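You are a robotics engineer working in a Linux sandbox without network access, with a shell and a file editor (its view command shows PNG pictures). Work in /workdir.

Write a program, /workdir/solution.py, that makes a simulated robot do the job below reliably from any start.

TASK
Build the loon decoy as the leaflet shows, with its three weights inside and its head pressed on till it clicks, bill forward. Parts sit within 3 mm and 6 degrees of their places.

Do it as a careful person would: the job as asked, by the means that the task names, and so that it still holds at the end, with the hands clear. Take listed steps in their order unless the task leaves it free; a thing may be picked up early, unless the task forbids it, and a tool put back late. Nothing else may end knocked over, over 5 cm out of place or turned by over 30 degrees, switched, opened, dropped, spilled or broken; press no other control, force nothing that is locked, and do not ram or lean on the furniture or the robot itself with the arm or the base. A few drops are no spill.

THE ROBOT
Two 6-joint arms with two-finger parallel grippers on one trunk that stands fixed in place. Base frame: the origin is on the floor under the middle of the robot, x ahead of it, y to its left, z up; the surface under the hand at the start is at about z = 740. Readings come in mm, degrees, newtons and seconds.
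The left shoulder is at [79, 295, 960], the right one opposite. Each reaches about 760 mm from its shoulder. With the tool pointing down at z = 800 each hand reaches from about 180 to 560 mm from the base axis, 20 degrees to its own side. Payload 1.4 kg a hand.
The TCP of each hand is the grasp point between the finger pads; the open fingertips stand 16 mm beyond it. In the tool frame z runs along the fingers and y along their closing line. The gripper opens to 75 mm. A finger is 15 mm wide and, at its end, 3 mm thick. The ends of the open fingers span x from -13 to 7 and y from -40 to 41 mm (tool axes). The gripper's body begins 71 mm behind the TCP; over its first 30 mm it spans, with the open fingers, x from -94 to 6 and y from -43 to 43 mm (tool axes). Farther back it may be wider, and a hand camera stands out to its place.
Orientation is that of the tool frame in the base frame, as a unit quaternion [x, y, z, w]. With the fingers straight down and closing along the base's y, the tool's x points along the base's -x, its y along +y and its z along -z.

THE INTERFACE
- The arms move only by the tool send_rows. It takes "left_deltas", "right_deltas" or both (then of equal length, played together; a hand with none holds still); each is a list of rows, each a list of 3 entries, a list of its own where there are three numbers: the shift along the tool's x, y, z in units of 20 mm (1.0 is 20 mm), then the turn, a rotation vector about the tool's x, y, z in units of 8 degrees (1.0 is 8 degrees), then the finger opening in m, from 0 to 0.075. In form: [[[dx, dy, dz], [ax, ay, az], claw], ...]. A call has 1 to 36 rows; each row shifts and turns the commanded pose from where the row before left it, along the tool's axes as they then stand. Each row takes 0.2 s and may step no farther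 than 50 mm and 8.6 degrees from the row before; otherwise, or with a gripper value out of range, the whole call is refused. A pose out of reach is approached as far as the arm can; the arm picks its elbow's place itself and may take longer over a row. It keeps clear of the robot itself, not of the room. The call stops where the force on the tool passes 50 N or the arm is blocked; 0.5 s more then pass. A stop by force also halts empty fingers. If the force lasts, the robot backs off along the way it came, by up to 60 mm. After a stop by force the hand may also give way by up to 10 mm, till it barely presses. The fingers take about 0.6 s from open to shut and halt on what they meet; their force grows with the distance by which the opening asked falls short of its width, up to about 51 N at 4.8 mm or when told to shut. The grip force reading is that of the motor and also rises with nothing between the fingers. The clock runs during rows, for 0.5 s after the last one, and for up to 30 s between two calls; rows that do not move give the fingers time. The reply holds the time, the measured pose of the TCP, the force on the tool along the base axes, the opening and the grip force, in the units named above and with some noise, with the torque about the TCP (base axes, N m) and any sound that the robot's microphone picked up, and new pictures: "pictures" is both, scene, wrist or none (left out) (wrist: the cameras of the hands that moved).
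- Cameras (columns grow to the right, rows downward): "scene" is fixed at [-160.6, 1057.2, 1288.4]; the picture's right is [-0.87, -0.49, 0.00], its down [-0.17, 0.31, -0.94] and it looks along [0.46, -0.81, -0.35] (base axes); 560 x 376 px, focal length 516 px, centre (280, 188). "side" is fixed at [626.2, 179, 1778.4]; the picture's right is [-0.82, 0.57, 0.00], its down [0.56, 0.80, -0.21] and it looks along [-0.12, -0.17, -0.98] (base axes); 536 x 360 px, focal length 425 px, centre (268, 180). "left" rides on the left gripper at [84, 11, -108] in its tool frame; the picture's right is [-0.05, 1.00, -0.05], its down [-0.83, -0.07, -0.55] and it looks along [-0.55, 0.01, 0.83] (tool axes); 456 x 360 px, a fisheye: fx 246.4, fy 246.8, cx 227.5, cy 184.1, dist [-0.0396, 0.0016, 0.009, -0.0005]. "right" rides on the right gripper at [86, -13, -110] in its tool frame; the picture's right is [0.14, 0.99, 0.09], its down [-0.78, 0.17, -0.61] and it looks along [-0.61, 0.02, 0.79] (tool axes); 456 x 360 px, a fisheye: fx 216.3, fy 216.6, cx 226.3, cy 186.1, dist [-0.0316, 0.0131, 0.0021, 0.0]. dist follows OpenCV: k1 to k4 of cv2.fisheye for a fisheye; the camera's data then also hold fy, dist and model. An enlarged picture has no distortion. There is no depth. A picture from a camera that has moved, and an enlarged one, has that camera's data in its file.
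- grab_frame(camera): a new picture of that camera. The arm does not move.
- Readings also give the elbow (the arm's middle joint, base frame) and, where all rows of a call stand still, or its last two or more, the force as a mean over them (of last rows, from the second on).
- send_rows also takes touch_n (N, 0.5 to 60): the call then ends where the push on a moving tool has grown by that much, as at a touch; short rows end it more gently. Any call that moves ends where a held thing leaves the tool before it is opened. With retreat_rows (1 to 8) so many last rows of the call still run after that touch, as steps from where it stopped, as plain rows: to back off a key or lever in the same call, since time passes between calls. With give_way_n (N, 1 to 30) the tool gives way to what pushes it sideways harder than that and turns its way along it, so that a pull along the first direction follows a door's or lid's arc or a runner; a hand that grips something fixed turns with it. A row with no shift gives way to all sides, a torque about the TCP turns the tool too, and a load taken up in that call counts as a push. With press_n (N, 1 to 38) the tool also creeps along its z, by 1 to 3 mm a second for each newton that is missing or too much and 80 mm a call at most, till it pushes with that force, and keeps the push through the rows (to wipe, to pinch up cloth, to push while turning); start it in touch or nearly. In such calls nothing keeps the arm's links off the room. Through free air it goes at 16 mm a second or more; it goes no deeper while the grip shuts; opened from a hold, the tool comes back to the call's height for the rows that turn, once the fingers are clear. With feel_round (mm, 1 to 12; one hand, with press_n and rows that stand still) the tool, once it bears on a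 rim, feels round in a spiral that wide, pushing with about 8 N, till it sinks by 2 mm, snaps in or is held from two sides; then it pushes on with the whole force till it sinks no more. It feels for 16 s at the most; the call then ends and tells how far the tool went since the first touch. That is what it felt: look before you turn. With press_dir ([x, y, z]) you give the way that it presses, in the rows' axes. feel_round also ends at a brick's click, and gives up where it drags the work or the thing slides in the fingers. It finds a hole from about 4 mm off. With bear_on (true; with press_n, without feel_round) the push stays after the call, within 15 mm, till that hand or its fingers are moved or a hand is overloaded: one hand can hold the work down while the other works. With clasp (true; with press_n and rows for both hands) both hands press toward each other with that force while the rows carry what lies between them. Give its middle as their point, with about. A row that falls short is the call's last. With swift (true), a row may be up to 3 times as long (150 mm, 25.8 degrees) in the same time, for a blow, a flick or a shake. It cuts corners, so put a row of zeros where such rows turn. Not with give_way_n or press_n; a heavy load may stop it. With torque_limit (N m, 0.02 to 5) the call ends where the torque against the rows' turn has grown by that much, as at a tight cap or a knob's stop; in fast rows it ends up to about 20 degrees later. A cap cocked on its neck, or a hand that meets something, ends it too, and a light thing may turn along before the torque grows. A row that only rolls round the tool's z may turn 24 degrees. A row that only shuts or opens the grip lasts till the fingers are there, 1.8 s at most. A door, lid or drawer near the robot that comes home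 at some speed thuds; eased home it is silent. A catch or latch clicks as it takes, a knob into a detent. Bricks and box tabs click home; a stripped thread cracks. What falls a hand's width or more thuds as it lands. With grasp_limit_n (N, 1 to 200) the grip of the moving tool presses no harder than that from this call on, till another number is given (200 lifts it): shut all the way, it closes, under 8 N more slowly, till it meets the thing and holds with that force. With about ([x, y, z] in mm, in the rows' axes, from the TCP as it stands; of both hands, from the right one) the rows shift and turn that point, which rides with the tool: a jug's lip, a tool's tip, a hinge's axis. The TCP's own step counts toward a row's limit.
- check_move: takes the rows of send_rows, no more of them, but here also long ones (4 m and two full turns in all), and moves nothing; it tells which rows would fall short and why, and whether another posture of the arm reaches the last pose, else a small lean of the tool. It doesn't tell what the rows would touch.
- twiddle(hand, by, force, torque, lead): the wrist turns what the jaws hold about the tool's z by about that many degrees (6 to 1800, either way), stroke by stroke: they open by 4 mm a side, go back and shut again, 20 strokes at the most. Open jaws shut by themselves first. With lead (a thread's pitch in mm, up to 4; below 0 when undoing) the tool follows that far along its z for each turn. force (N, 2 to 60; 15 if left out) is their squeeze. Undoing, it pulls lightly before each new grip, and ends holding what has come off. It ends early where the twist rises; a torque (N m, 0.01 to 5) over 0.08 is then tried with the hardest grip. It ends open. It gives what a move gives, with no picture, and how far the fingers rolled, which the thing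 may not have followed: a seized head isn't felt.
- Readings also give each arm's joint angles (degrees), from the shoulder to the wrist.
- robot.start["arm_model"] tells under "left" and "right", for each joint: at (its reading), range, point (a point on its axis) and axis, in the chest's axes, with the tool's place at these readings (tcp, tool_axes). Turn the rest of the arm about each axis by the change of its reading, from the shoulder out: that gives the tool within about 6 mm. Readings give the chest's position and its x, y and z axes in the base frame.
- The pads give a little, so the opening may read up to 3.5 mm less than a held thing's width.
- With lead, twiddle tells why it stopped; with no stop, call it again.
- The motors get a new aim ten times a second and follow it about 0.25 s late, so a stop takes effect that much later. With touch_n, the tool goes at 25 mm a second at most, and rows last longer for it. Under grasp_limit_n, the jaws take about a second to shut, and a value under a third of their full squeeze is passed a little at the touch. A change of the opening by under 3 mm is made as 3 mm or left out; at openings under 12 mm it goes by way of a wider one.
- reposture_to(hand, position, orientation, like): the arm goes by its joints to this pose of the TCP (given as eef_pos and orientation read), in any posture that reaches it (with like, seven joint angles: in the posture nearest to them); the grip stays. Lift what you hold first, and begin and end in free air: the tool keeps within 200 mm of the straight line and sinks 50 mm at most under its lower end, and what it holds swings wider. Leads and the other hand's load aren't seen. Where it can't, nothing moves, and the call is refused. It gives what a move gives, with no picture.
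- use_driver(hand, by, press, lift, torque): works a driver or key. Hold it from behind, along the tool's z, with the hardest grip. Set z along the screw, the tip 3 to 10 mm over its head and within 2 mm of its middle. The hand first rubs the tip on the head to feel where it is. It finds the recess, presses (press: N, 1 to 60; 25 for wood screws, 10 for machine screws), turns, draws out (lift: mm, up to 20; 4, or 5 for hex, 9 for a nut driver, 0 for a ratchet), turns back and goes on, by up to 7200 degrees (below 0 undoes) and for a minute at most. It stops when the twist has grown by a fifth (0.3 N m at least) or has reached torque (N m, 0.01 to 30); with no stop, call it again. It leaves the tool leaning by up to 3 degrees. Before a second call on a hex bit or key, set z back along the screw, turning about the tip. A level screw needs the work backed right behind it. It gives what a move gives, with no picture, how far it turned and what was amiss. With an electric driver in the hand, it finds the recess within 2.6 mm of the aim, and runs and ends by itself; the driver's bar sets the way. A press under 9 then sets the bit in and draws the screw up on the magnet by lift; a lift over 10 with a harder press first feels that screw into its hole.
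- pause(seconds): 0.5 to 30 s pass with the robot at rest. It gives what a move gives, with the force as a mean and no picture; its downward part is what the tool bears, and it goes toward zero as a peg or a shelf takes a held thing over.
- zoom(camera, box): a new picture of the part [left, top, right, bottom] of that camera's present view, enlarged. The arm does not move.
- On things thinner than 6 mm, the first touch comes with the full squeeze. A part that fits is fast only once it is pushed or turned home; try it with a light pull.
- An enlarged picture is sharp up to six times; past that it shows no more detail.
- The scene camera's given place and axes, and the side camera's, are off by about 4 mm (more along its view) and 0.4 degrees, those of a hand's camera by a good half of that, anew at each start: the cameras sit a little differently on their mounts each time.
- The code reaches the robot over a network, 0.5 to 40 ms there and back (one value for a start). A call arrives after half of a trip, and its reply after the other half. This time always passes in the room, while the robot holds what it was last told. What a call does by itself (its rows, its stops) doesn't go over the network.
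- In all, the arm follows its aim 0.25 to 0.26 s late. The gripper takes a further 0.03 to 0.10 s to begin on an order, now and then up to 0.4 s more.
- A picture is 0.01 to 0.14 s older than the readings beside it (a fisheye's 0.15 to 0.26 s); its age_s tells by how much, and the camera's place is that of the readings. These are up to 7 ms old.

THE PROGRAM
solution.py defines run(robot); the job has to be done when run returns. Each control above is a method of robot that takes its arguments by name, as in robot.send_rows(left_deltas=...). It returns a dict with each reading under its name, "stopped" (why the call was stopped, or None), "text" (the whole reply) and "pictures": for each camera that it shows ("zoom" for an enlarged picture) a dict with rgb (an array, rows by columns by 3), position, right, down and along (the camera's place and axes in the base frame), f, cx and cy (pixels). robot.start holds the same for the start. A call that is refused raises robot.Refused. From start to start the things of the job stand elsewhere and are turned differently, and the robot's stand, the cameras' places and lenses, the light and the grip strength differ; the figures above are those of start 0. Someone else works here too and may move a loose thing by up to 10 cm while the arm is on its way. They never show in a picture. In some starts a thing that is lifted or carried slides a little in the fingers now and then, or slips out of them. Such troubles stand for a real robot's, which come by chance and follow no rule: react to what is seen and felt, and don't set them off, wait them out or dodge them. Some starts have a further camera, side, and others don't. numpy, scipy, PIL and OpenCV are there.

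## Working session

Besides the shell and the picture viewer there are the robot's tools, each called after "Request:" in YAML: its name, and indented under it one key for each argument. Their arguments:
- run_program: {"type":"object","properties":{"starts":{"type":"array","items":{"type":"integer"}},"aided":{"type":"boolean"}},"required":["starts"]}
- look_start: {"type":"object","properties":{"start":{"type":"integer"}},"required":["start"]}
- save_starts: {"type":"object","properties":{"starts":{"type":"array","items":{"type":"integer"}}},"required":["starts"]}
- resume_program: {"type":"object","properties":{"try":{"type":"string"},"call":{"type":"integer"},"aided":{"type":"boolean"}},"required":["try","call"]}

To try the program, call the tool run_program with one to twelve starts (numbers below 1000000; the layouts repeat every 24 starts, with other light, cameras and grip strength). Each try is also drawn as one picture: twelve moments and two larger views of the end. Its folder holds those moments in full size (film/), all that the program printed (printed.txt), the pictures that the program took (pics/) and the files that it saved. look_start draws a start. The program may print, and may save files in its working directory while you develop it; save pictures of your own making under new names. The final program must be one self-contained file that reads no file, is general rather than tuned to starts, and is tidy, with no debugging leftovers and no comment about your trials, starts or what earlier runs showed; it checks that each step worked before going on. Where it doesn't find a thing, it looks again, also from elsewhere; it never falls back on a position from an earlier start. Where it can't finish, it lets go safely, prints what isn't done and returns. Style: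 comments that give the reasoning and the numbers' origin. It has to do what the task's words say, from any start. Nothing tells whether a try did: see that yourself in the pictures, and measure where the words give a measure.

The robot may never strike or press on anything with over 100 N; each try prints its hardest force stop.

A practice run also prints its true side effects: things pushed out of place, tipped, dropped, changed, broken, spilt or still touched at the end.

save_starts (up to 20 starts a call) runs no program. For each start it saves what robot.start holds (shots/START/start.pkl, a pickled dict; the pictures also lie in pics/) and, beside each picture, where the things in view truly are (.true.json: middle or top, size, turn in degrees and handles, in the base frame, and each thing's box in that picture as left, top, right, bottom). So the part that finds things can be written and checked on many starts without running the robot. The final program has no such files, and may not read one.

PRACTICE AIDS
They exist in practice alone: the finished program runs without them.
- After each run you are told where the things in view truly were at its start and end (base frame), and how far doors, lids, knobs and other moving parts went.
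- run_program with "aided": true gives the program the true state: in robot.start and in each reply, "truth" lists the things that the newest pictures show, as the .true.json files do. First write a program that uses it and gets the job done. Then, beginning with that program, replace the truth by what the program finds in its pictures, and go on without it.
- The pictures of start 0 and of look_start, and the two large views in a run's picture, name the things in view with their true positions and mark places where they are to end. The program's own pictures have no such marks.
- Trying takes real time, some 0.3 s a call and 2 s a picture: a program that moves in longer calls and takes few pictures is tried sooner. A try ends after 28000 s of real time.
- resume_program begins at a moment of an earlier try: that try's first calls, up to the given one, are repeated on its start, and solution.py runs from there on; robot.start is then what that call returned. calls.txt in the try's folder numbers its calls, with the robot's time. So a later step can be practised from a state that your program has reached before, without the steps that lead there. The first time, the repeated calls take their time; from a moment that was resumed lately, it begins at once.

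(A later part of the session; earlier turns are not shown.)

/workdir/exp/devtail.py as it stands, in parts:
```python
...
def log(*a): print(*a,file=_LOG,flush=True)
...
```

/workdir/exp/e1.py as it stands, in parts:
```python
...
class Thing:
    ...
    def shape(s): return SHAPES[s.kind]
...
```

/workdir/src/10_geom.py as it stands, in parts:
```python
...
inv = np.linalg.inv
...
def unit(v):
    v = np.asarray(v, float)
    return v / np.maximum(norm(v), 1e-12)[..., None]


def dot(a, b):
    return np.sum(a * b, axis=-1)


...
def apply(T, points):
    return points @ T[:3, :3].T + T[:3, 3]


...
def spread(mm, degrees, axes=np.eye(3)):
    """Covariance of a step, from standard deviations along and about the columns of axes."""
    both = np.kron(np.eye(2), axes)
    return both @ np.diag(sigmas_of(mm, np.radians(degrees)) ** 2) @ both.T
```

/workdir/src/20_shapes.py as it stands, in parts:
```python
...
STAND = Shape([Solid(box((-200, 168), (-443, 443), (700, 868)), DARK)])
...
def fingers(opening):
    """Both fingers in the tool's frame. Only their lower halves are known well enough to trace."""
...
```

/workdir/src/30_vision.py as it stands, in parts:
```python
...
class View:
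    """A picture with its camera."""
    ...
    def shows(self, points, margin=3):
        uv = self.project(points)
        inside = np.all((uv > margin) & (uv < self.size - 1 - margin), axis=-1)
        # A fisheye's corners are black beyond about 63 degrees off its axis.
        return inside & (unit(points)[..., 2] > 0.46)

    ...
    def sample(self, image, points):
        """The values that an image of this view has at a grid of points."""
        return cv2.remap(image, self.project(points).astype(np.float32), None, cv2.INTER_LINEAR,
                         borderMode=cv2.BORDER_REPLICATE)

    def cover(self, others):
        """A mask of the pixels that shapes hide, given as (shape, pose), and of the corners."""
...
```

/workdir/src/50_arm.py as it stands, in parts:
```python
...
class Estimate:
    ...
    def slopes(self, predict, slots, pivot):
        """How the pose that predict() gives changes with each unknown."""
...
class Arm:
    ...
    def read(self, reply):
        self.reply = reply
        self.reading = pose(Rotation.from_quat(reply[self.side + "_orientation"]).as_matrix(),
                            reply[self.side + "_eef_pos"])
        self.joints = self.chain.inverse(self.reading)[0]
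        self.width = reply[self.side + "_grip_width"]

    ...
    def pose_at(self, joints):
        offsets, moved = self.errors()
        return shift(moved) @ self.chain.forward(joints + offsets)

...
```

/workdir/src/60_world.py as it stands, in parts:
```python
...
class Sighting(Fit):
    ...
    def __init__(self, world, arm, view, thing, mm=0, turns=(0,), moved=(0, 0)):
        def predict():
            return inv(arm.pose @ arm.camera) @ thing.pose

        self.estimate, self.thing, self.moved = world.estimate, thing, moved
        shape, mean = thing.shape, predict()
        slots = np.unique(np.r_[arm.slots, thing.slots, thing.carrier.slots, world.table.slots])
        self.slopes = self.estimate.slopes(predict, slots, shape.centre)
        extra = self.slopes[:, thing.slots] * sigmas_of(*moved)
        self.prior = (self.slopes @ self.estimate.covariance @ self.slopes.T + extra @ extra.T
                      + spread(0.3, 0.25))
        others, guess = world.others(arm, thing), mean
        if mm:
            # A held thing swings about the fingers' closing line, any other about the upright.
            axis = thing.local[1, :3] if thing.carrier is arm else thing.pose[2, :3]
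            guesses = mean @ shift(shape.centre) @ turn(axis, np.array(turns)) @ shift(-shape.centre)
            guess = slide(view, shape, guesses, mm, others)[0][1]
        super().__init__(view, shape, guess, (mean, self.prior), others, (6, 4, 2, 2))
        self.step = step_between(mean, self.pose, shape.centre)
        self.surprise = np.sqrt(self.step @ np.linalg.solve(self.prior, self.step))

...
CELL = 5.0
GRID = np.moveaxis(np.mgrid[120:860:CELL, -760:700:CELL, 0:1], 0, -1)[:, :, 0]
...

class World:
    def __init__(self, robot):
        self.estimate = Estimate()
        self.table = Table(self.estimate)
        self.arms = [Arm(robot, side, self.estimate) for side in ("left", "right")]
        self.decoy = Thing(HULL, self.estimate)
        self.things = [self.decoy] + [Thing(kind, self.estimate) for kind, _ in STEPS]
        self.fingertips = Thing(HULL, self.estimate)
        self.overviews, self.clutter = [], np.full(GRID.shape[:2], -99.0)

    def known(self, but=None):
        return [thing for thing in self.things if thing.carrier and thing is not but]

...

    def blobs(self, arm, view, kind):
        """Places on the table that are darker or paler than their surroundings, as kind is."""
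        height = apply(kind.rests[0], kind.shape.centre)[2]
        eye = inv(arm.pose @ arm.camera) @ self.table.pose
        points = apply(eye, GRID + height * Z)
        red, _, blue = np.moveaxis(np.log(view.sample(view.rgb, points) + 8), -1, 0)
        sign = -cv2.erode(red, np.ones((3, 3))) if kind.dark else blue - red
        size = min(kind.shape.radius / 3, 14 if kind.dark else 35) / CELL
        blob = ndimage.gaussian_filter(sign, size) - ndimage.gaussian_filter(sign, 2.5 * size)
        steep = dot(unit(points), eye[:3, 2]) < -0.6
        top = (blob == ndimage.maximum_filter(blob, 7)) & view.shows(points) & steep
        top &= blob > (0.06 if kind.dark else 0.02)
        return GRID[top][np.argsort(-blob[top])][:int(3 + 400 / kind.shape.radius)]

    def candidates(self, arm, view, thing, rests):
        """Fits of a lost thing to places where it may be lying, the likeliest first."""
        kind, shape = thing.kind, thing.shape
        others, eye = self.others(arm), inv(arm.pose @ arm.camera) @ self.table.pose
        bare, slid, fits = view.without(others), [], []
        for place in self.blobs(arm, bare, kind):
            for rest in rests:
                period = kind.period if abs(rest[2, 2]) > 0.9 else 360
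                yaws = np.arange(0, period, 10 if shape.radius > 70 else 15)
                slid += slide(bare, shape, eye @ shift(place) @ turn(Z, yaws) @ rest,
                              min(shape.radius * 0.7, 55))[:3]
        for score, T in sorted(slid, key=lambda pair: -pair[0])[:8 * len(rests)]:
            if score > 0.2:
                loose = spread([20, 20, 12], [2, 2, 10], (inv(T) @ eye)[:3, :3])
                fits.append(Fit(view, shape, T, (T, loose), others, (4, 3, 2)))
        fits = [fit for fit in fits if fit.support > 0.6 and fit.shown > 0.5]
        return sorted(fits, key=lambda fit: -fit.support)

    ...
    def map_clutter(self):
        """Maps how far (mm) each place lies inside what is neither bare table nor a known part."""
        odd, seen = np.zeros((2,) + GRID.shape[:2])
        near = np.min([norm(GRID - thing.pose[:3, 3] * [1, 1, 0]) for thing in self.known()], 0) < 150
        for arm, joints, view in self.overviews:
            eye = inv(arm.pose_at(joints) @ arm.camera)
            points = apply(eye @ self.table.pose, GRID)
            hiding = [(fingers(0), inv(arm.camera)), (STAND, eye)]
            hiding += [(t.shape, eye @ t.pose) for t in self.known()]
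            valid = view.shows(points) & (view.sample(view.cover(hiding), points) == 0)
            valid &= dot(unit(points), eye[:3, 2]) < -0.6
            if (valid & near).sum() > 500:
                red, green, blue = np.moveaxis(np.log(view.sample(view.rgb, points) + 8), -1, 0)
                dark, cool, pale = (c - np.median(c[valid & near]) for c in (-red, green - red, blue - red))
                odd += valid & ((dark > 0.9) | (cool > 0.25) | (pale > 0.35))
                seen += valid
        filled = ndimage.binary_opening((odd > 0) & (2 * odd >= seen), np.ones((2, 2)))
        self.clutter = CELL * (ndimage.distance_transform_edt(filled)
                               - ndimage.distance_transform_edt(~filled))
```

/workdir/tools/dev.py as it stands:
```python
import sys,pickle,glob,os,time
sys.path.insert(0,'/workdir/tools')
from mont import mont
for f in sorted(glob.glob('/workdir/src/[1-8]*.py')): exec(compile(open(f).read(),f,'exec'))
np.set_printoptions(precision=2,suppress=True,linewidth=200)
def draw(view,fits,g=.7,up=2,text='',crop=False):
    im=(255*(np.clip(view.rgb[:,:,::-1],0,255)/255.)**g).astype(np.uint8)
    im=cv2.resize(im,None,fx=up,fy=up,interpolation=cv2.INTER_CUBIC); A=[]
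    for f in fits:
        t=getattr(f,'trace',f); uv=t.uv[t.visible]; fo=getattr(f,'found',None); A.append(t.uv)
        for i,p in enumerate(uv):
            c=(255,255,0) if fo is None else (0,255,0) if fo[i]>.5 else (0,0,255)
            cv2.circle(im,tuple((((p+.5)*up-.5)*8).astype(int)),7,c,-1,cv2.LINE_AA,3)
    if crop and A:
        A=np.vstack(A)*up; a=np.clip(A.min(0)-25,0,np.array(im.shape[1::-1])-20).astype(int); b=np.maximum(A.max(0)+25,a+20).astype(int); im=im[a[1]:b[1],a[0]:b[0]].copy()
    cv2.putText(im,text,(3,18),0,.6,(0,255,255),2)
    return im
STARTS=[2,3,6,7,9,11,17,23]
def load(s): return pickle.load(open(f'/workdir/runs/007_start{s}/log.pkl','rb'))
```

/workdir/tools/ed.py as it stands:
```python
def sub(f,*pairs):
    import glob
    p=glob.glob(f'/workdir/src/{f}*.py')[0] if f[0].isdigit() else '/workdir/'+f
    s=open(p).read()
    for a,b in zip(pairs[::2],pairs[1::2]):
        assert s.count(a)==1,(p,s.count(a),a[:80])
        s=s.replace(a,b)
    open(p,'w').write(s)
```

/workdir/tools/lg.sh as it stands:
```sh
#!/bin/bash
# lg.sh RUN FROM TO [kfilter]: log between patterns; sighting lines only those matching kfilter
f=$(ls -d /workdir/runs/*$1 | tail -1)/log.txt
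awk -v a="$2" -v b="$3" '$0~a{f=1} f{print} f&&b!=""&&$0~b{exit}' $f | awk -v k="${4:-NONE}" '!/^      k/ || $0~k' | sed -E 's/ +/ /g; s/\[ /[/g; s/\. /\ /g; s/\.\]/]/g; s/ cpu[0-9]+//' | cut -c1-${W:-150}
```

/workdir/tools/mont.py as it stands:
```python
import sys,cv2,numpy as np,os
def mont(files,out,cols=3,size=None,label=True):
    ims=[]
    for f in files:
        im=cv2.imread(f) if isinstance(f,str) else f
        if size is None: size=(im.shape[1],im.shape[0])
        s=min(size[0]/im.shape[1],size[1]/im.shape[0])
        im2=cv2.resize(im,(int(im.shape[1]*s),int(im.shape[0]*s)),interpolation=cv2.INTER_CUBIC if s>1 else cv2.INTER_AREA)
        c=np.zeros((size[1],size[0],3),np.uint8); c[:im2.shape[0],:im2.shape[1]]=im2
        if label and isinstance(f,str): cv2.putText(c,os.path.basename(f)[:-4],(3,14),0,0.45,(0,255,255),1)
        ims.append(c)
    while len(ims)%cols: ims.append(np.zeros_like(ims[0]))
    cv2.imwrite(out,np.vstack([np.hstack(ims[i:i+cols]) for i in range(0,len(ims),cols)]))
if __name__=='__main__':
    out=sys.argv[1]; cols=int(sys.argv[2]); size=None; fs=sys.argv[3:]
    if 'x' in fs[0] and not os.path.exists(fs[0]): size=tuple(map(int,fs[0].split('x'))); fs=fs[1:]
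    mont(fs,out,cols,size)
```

```bash
cd /workdir && tools/lg.sh 016_start8 "ADVANCE wing-" "ADVANCE tail" | grep -B4 -A6 SETBACK; echo; tools/lg.sh 016_start20 "ADVANCE collar" "doesn.t sit" | grep -v "ADVANCE\|LOSE"; cd runs; python3 ../tools/mont.py ../v/a.png 3 500x375 016_start8/end_*.jpg 016_start20/end_scene.jpg
```

```text
ADVANCE wing- [c89]
 pick right [398 80 745] yaw -90 tilt 0 | tool [397 73 768] yaw 90 tilt 10 roll -0 pad [5 0 12.5] slack 25 [c89]
 reach False [0.6 0.8 4.1] F [-2.1, -3.8, 1.2]
 LOSE wing-
 SETBACK the fingers met something on their way to the wing- [c99]
ADVANCE wing- [c100]
 look_over [397.2 80 745.2] 340 0 True [c100]
 FOUND wing- [396 81 745] yaw -90 tilt 0
 pick right [396 81 745] yaw -90 tilt 0 | tool [396 74 767] yaw 90 tilt 10 roll 0 pad [5 0 12.5] slack 27 [c105]
 reach True [-0.5 -0.6 2.2] F [-3.4, -3.3, 0.6]
 width 31.0
--
ADVANCE weight [c203]
 pick right [464 -371 745] yaw -152 tilt 0 | tool [464 -371 776] yaw -2 tilt 0 roll 0 pad [0 0 21.5] slack 35 [c203]
 reach False [0.3 -1.4 4.5] F [0.8, 0.3, 0.3]
 LOSE weight
 SETBACK the fingers met something on their way to the weight [c212]
ADVANCE weight [c213]
 look_over [464 -370.2 745.1] 340 0 True [c213]
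 look_over [464 -370.2 745.1] 400 90 True [c220]
 look_over (400, -50) 350 -70 True [c227]
 look_over (610, -80) 350 -70 True [c235]
 FOUND weight [704 -203 756] yaw 30 tilt 90
 shove right [704 -203 756] yaw 30 tilt 90 -> [649 -208 756] yaw -96 tilt 90 | tool [735 -188 764] yaw -60 tilt 54 [-63.9 -23.3 0 ] [c242]
 LOSE weight
 SETBACK the weight isn't where it was [c245]
ADVANCE weight [c246]
 look_over [704.2 -203.3 755.9] 340 0 True [c246]
 look_over [704.2 -203.3 755.9] 400 90 True [c253]
 look_over (400, -50) 350 -70 True [c260]
 look_over (610, -80) 350 -70 True [c268]
 FOUND weight [751 -220 756] yaw 84 tilt 90
 shove right [751 -220 756] yaw 84 tilt 90 -> [750 -221 756] yaw 47 tilt 90 | tool [700 -196 766] yaw -105 tilt 36 [23 0 0] [c275]
 reach False [2.5 -0.1 7.3] F [-4.5, -0.7, 3.7]
 LOSE weight
 SETBACK the fingers met something on their way to the weight [c285]
ADVANCE weight [c286]
 look_over [751.2 -225.2 755.8] 340 0 True [c286]
 FOUND weight [465 -370 745] yaw -154 tilt 0
 pick right [465 -370 745] yaw -154 tilt 0 | tool [465 -370 776] yaw 41 tilt 0 roll 0 pad [0 0 21.5] slack 39 [c294]
 reach True [0.9 0.4 3.4] F [-0.1, -0.3, 0.2]
 width 20.8

 pick right [254 -270 736] yaw -154 tilt 0 | tool [256 -271 758] yaw -49 tilt 10 roll -0 pad [0 0 12.5] slack 34 [c317]
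 SETBACK the collar isn't where it was [c325]
 look_over [254.2 -270.1 735.8] 340 0 True [c326]
 FOUND collar [212 -193 736] yaw -150 tilt 0
 pick right [212 -193 736] yaw -150 tilt 0 | tool [214 -191 758] yaw 45 tilt 15 roll 0 pad [0 0 12.5] slack 45 [c331]
 reach True [-0 0.3 -0.2] F [0.2, -0.4, 1.4]
 width 43.4
 insert tool [213 -15 799] yaw -6 tilt 15 slack 42 [c342]
 reach True [-0 0.9 1.8] in hull [-95.2 0.9 41.4] F [-1.9, -2.7, 4.8]
 SEATED collar [-0.3 0.1 1 ] [c357]
 pick right [532 -533 755] yaw -88 tilt 88 | tool [515 -534 764] yaw 2 tilt 38 roll -1 pad [0 0 11] slack 69 [c357]
 reach True [-0.8 0.1 0 ] F [-1.4, 0.6, 2.5]
 width 37.2
 set_down [347 -417 741] yaw -60 tilt 15 | tool [352 -415 757] yaw 19 tilt 32 [c373]
 reach False [-3.2 -0.7 2.7] in hull [80.8 -387.8 7.8] F [4.2, -0.3, 2.1]
 pick right [338 -420 736] yaw -60 tilt 0 | tool [339 -422 761] yaw -60 tilt 10 roll 0 pad [0 0 16] slack 50 [c378]
 SETBACK the head isn't where it was [c382]
 look_over [337.7 -420.3 735.5] 340 0 True [c383]
 FOUND head [341 -402 755] yaw -76 tilt 88
 pick right [341 -402 755] yaw -76 tilt 88 | tool [330 -405 766] yaw 13 tilt 2 roll -0 pad [0 0 11] slack 56 [c388]
 reach True [-0.1 0.1 -0.4] F [-0.4, -0.6, 0.7]
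 width 37.0
 set_down [517 -208 756] yaw -12 tilt 88 | tool [515 -218 765] yaw 77 tilt 2 [c402]
 reach True [-0.8 -0.6 -0.2] in hull [229.5 -162.3 20.3] F [-0.8, -0.1, 1.6]
 pick right [517 -209 755] yaw -12 tilt 88 | tool [513 -226 764] yaw 78 tilt 38 roll -0 pad [0 0 11] slack 44 [c407]
 reach True [-0.3 -0.2 3.2] F [-0.9, 0.3, -0.2]
 width 37.2
 set_down [358 -404 742] yaw -30 tilt 15 | tool [360 -402 757] yaw 48 tilt 36 [c425]
 reach True [-1 -1.1 3.2] in hull [90.6 -372.9 8.1] F [-1.9, 0.1, 3.1]
 pick right [353 -411 735] yaw -30 tilt 0 | tool [354 -412 761] yaw -30 tilt 10 roll 0 pad [0 0 16] slack 45 [c430]
 SETBACK the head isn't where it was [c434]
 look_over [352.8 -411.3 735.4] 340 0 True [c435]
 FOUND head [343 -404 755] yaw -47 tilt 88
 pick right [343 -404 755] yaw -47 tilt 88 | tool [331 -416 764] yaw 43 tilt 38 roll -0 pad [0 0 11] slack 36 [c440]
 reach True [-0 0.4 -0.4] F [-0.4, -0.5, 0.9]
 width 37.2
 set_down [358 -404 741] yaw -31 tilt 15 | tool [361 -402 757] yaw 49 tilt 35 [c454]
 reach True [-1.2 -1.6 2.5] in hull [88.5 -373.4 7.4] F [-1.0, 1.1, 4.4]
 pick right [352 -412 735] yaw -30 tilt 0 | tool [353 -413 761] yaw -30 tilt 10 roll 0 pad [0 0 16] slack 45 [c459]
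 SETBACK the head isn't where it was [c463]
 look_over [351.8 -411.9 735.4] 340 0 True [c464]
 FOUND head [339 -398 755] yaw -61 tilt 88
 pick right [339 -398 755] yaw -61 tilt 88 | tool [324 -406 764] yaw 28 tilt 38 roll -0 pad [0 0 11] slack 26 [c469]
 reach True [-0.4 0.1 -0.6] F [-1.8, 1.3, 1.9]
 width 37.0
 set_down [359 -404 742] yaw -30 tilt 14 | tool [362 -401 758] yaw 48 tilt 36 [c486]
 reach True [-0.3 -0.3 2.3] in hull [88.9 -372 6.8] F [-2.1, -0.2, 2.4]
 pick right [353 -410 735] yaw -30 tilt 0 | tool [354 -411 761] yaw -30 tilt 10 roll 0 pad [0 0 16] slack 45 [c491]
 SETBACK the head isn't where it was [c495]
 look_over [352.7 -410.1 735.4] 340 0 True [c496]
 FOUND head [359 -408 736] yaw 3 tilt 0
 pick right [359 -408 736] yaw 3 tilt 0 | tool [361 -408 762] yaw 2 tilt 10 roll -0 pad [0 0 16] slack 44 [c501]
 reach True [-0.3 0.1 0 ] F [0.3, -0.1, 1.5]
 width 37.8
 insert tool [212 -18 816] yaw -5 tilt 11 slack 42 [c512]
 ! stopped in row 4 (right hand): touch
 ! stopped in row 5 (right hand): touch
 ! stopped in row 4 (right hand): touch
 reach False [-6.7 1 13.5] in hull [-102.9 0.6 69.1] F [0.3, -1.2, 1.1]
 ! stopped in row 9 (right hand): touch
 PRESS [-98.3 -2.7 60.7] [9.8, -3.1, 32.3] {'stopped': None, 'time_s': 712.1}
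 SETBACK the head doesn't sit in its place [c546]
```

View /workdir/v/a.png

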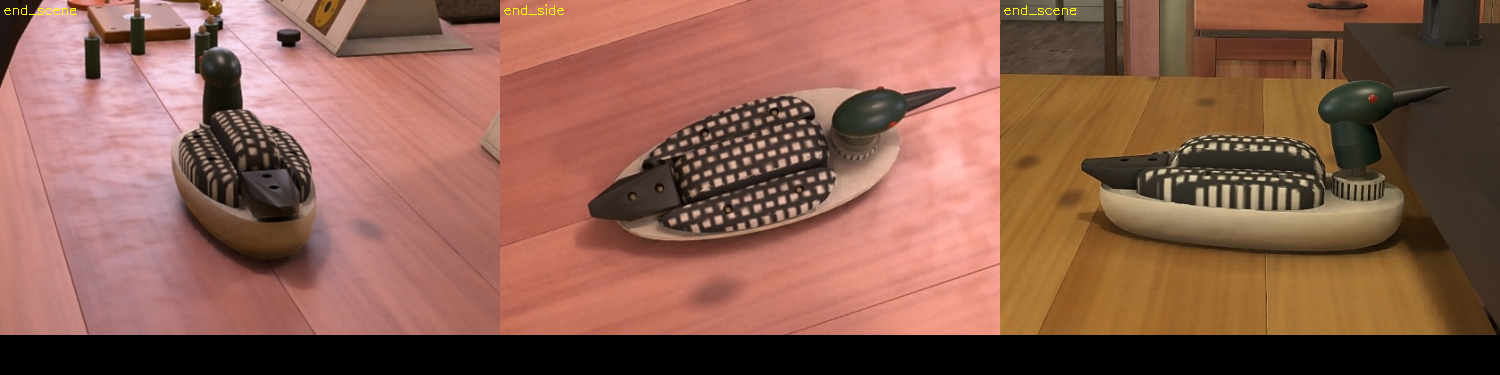

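```bash
cd /workdir && W=110 tools/lg.sh 016_start8 "c212" "shove" "weight" | head -20; grep -h "weight mm6" runs/01[3-6]*/log.txt | awk '{print $5}' | sort -n | tr '\n' ' '; cat tools/search_test.py
```

```text
 SETBACK the fingers met something on their way to the weight [c212]
ADVANCE weight [c213]
 look_over [464 -370.2 745.1] 340 0 True [c213]
 k63 weight mm6 sup 0.64 sh 1.00 sur 0.7 [1.1 2.5 0.9] [-3.5 -0.2 -0.1]
 k64 weight mm6 sup 0.46 sh 1.00 sur 0.4 [-0.4 0.7 -0.9] [0.4 0.2 -0 ]
 k64 weight mm6 sup 0.50 sh 1.00 sur 0.4 [0.2 -0.5 0.5] [-0 0.2 -1.3]
 k65 weight mm6 sup 0.65 sh 1.00 sur 0.4 [-0 1.6 -1.4] [0.8 0.1 -0 ]
 k65 weight mm6 sup 0.58 sh 1.00 sur 0.5 [-0.7 1.9 1.2] [-1.8 0.1 0.1]
 k65 weight mm6 sup 0.63 sh 1.00 sur 0.2 [-0.1 -0.6 -1.8] [-1 0.1 0 ]
 k63 weight mm6 sup 0.60 sh 1.00 sur 0.7 [0.8 0.2 -0.1] [-4.9 0 0.1]
 look_over [464 -370.2 745.1] 400 90 True [c220]
 k67 weight mm6 sup 0.53 sh 1.00 sur 0.8 [-0.2 -1.8 -0 ] [-7.8 0 0 ]
 k67 weight mm6 sup 0.55 sh 1.00 sur 0.9 [-0.3 -1.8 0 ] [-8.3 0 0 ]
 k68 weight mm6 sup 0.59 sh 1.00 sur 0.4 [0.4 -0.8 -1.1] [-0.1 -0.1 0 ]
 k67 weight mm6 sup 0.38 sh 1.00 sur 0.2 [-0.2 1.2 -0.3] [0.9 -0 0 ]
 k69 weight mm6 sup 0.60 sh 1.00 sur 1.0 [-0.9 0.8 -0.4] [-7.7 0.2 0 ]
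 k69 weight mm6 sup 0.56 sh 1.00 sur 0.3 [0.3 0.1 1.8] [-2.6 0.1 0 ]
 look_over (400, -50) 350 -70 True [c227]
 k71 weight mm6 sup 0.46 sh 1.00 sur 0.5 [2.9 -0.9 0.3] [-0 0.2 -1.7]
 k71 weight mm6 sup 0.41 sh 1.00 sur 0.5 [-0.1 0.1 -1.7] [4.6 0.1 0 ]
0.17 0.25 0.27 0.28 0.30 0.30 0.30 0.31 0.31 0.33 0.33 0.34 0.35 0.35 0.36 0.37 0.37 0.38 0.38 0.39 0.39 0.41 0.41 0.42 0.42 0.44 0.44 0.44 0.45 0.46 0.46 0.46 0.47 0.47 0.48 0.48 0.49 0.49 0.50 0.50 0.50 0.51 0.51 0.51 0.52 0.52 0.53 0.53 0.53 0.53 0.55 0.55 0.55 0.56 0.56 0.56 0.57 0.57 0.58 0.58 0.58 0.59 0.59 0.59 0.60 0.60 0.60 0.60 0.60 0.60 0.61 0.61 0.61 0.62 0.62 0.62 0.62 0.63 0.63 0.63 0.63 0.64 0.64 0.65 0.65 0.65 0.65 0.66 0.66 0.67 0.67 0.68 0.69 0.69 0.72 0.74 0.80 0.85 0.85 0.85 0.87 0.88 0.88 0.88 0.89 0.89 0.89 0.91 0.91 0.97 0.98 0.98 0.98 0.99 0.99 exec(open('/workdir/tools/dev.py').read())
class R: pass
ims=[]
for s in map(int,sys.argv[1:]):
    L=pickle.load(open(f'/workdir/runs/011_start{s}/log.pkl','rb')); r=R(); r.start=L['start']; W=World(r); t0=time.time(); res={}
    for side,sp,c,rep in L['views']:
        a=W.arms[side=='right']; a.read(rep); v=View(rep['pictures'][side]); bad=[]
        for k in (HULL,*WINGS,WEIGHT,TAIL,BACK,COLLAR,HEAD):
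            seen=[]
            for f in W.candidates(a,v,k,k.rests[:1]):
                p=apply(a.pose@a.camera@f.pose,k.shape.centre)
                if any(norm(p-q)<25 for q in seen): continue
                seen.append(p); t=min(L['truth'],key=lambda t:norm(np.array(t['centre'][:2])-p[:2])); ok=k.name[:4] in t['name'] and norm(np.array(t['centre'][:2])-p[:2])<40
                res.setdefault(k.name,[{},[]]); (res[k.name][0].setdefault(tuple(t['centre']),[]) if ok else res[k.name][1]).append(int(f.support*99))
                if not ok and f.support>.8: bad.append(f)
        if bad: ims.append(draw(v,bad,text=str(s)))
    print('start',s,round(time.time()-t0))
    for k,(g,b) in res.items(): print('  ',k,list(g.values()),'false',sorted(b)[::-1][:8],len(b))
if ims: mont(ims[:9],'/workdir/v/a.png',3,(600,474))
```

```bash
cd /workdir/runs/016_start8; python3 ../../tools/mont.py ../../v/a.png 2 700x552 k062.jpg k066.jpg;  python3 ../../tools/mont.py ../../v/b.png 6 200x200 k06[345789].jpg
```

```text
(no output)
```

View /workdir/v/a.png

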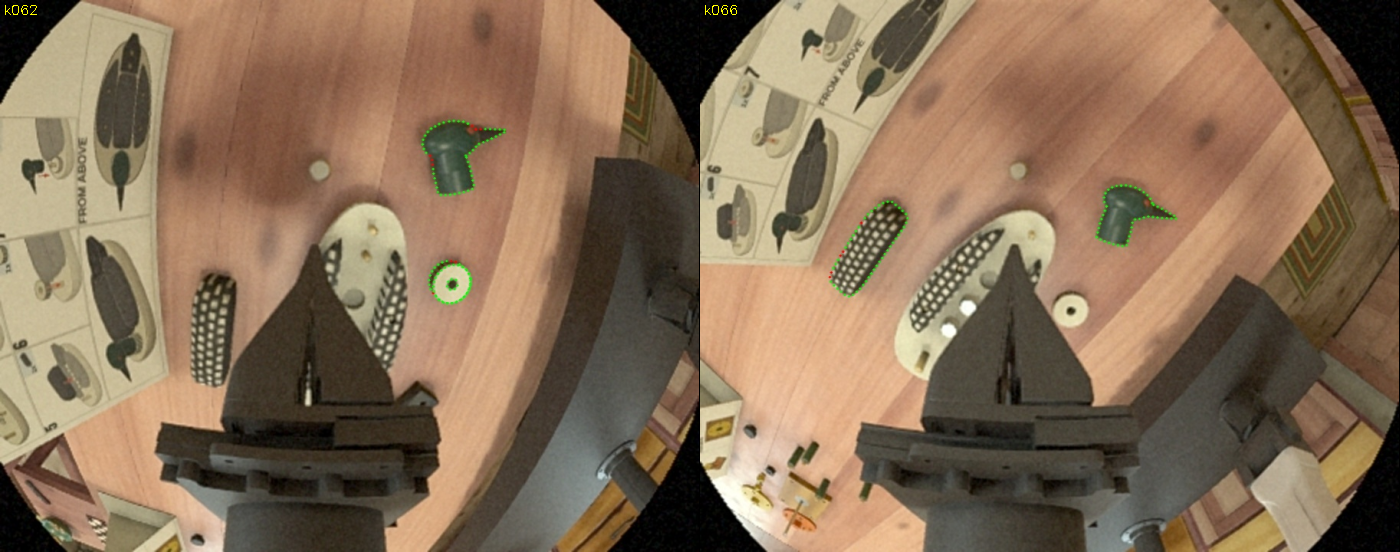

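View /workdir/v/b.png

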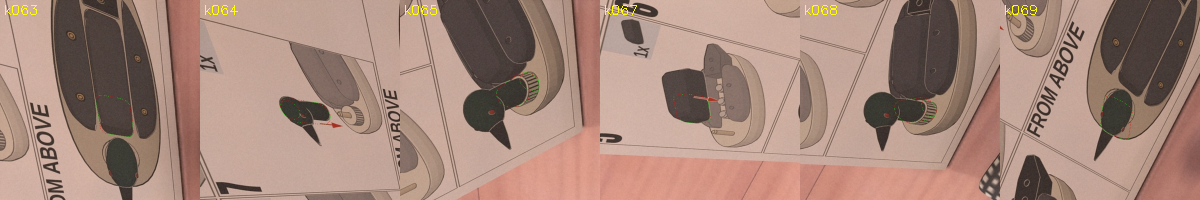

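```bash
cd /workdir && python3 - <<'E'
exec(open('tools/ed.py').read())
s=open('src/60_world.py').read()
a=s.index('        odd, seen = np.zeros'); b=s.index('        filled = ndimage')
s=s[:a]+'''        odd, seen = np.zeros((2,) + GRID.shape[:2])
        for arm, joints, view in self.overviews:
            eye = inv(arm.pose_at(joints) @ arm.camera)
            hiding = [(fingers(0), inv(arm.camera)), (STAND, eye)]
            hiding += [(thing.shape, eye @ thing.pose) for thing in self.known()]
            valid, foreign = scan_table(view, eye @ self.table.pose, hiding)
            odd, seen = odd + foreign, seen + valid
'''+s[b:]
s=s.replace('''

class World:''','''

def scan_table(view, table, hiding):
    """Which cells of the grid a picture shows, and which of them haven't the colour of the wood."""
    points = apply(table, GRID)
    valid = view.shows(points) & (view.sample(view.cover(hiding), points) == 0)
    valid &= dot(unit(points), table[:3, 2]) < -0.5
    wood = valid & np.all(np.abs(GRID[..., :2] - (420, -50)) < (230, 450), axis=-1)
    if wood.sum() < 300:
        return np.zeros((2,) + valid.shape, bool)
    red, green, blue = np.moveaxis(np.log(view.sample(view.rgb, points) + 8), -1, 0)
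    dark, cool, pale = (c - np.median(c[wood]) for c in (-red, green - red, blue - red))
    return valid, valid & ((dark > 0.9) | (cool > 0.25) | (pale > 0.35))


class World:''')
a=s.index('    def blobs'); b=s.index('        red, _, blue')
s=s[:a]+'''    def blobs(self, view, eye, foreign, kind):
        """Places amid bare table that are darker or paler than their surroundings, as kind is."""
        points = apply(eye, GRID + apply(kind.rests[0], kind.shape.centre) * Z)
'''+s[b:]
s=s.replace('''        top &= blob > (0.06 if kind.dark else 0.02)
''','''        top &= blob > (0.06 if kind.dark else 0.02)
        top &= ndimage.uniform_filter(1.0 * foreign, int((2 * kind.shape.radius + 50) / CELL)) < 0.6
''').replace("self.blobs(arm, bare, kind):","self.blobs(bare, eye, scan_table(view, eye, others)[1], kind):")
s=s.replace('''        self.prior = (self.slopes @ self.estimate.covariance @ self.slopes.T + extra @ extra.T
                      + spread(0.3, 0.25))
''','''        # A shape's size is known to a percent or so, and so is the distance that it tells.
        extra = np.c_[extra, np.r_[0.006 * (inv(mean)[:3, 3] - shape.centre), 0, 0, 0]]
        self.prior = (self.slopes @ self.estimate.covariance @ self.slopes.T + extra @ extra.T
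                      + spread(0.3, 0.25))
''')
open('src/60_world.py','w').write(s)
E
cat > tools/scan_test.py <<'E'
exec(open('/workdir/tools/dev.py').read())
class R: pass
ims=[]
for d in sorted(glob.glob('/workdir/runs/011_start*')):
    L=pickle.load(open(d+'/log.pkl','rb')); r=R(); r.start=L['start']; W=World(r)
    for side,sp,c,rep in L['views']:
        a=W.arms[side=='right']; a.read(rep); W.overviews.append((a,a.joints,View(rep['pictures'][side])))
    W.map_clutter(); S=[]
    for a,j,v in W.overviews:
        eye=inv(a.pose_at(j)@a.camera); ok,_=scan_table(v,eye@W.table.pose,[(fingers(0),inv(a.camera)),(STAND,eye)]); im=v.sample(v.rgb,apply(eye@W.table.pose,GRID)); im[~ok]=np.nan; S.append(im)
    im=np.uint8(np.nan_to_num(np.nanmedian(S,0))[...,::-1]); im[(W.clutter>0)&(W.clutter<6)]=(255,0,0); ims.append(im[::-1,::-1].copy())
mont(ims,'/workdir/v/a.png',3,(500,254))
E
python3 -W ignore tools/scan_test.py
```

```text
(no output)
```

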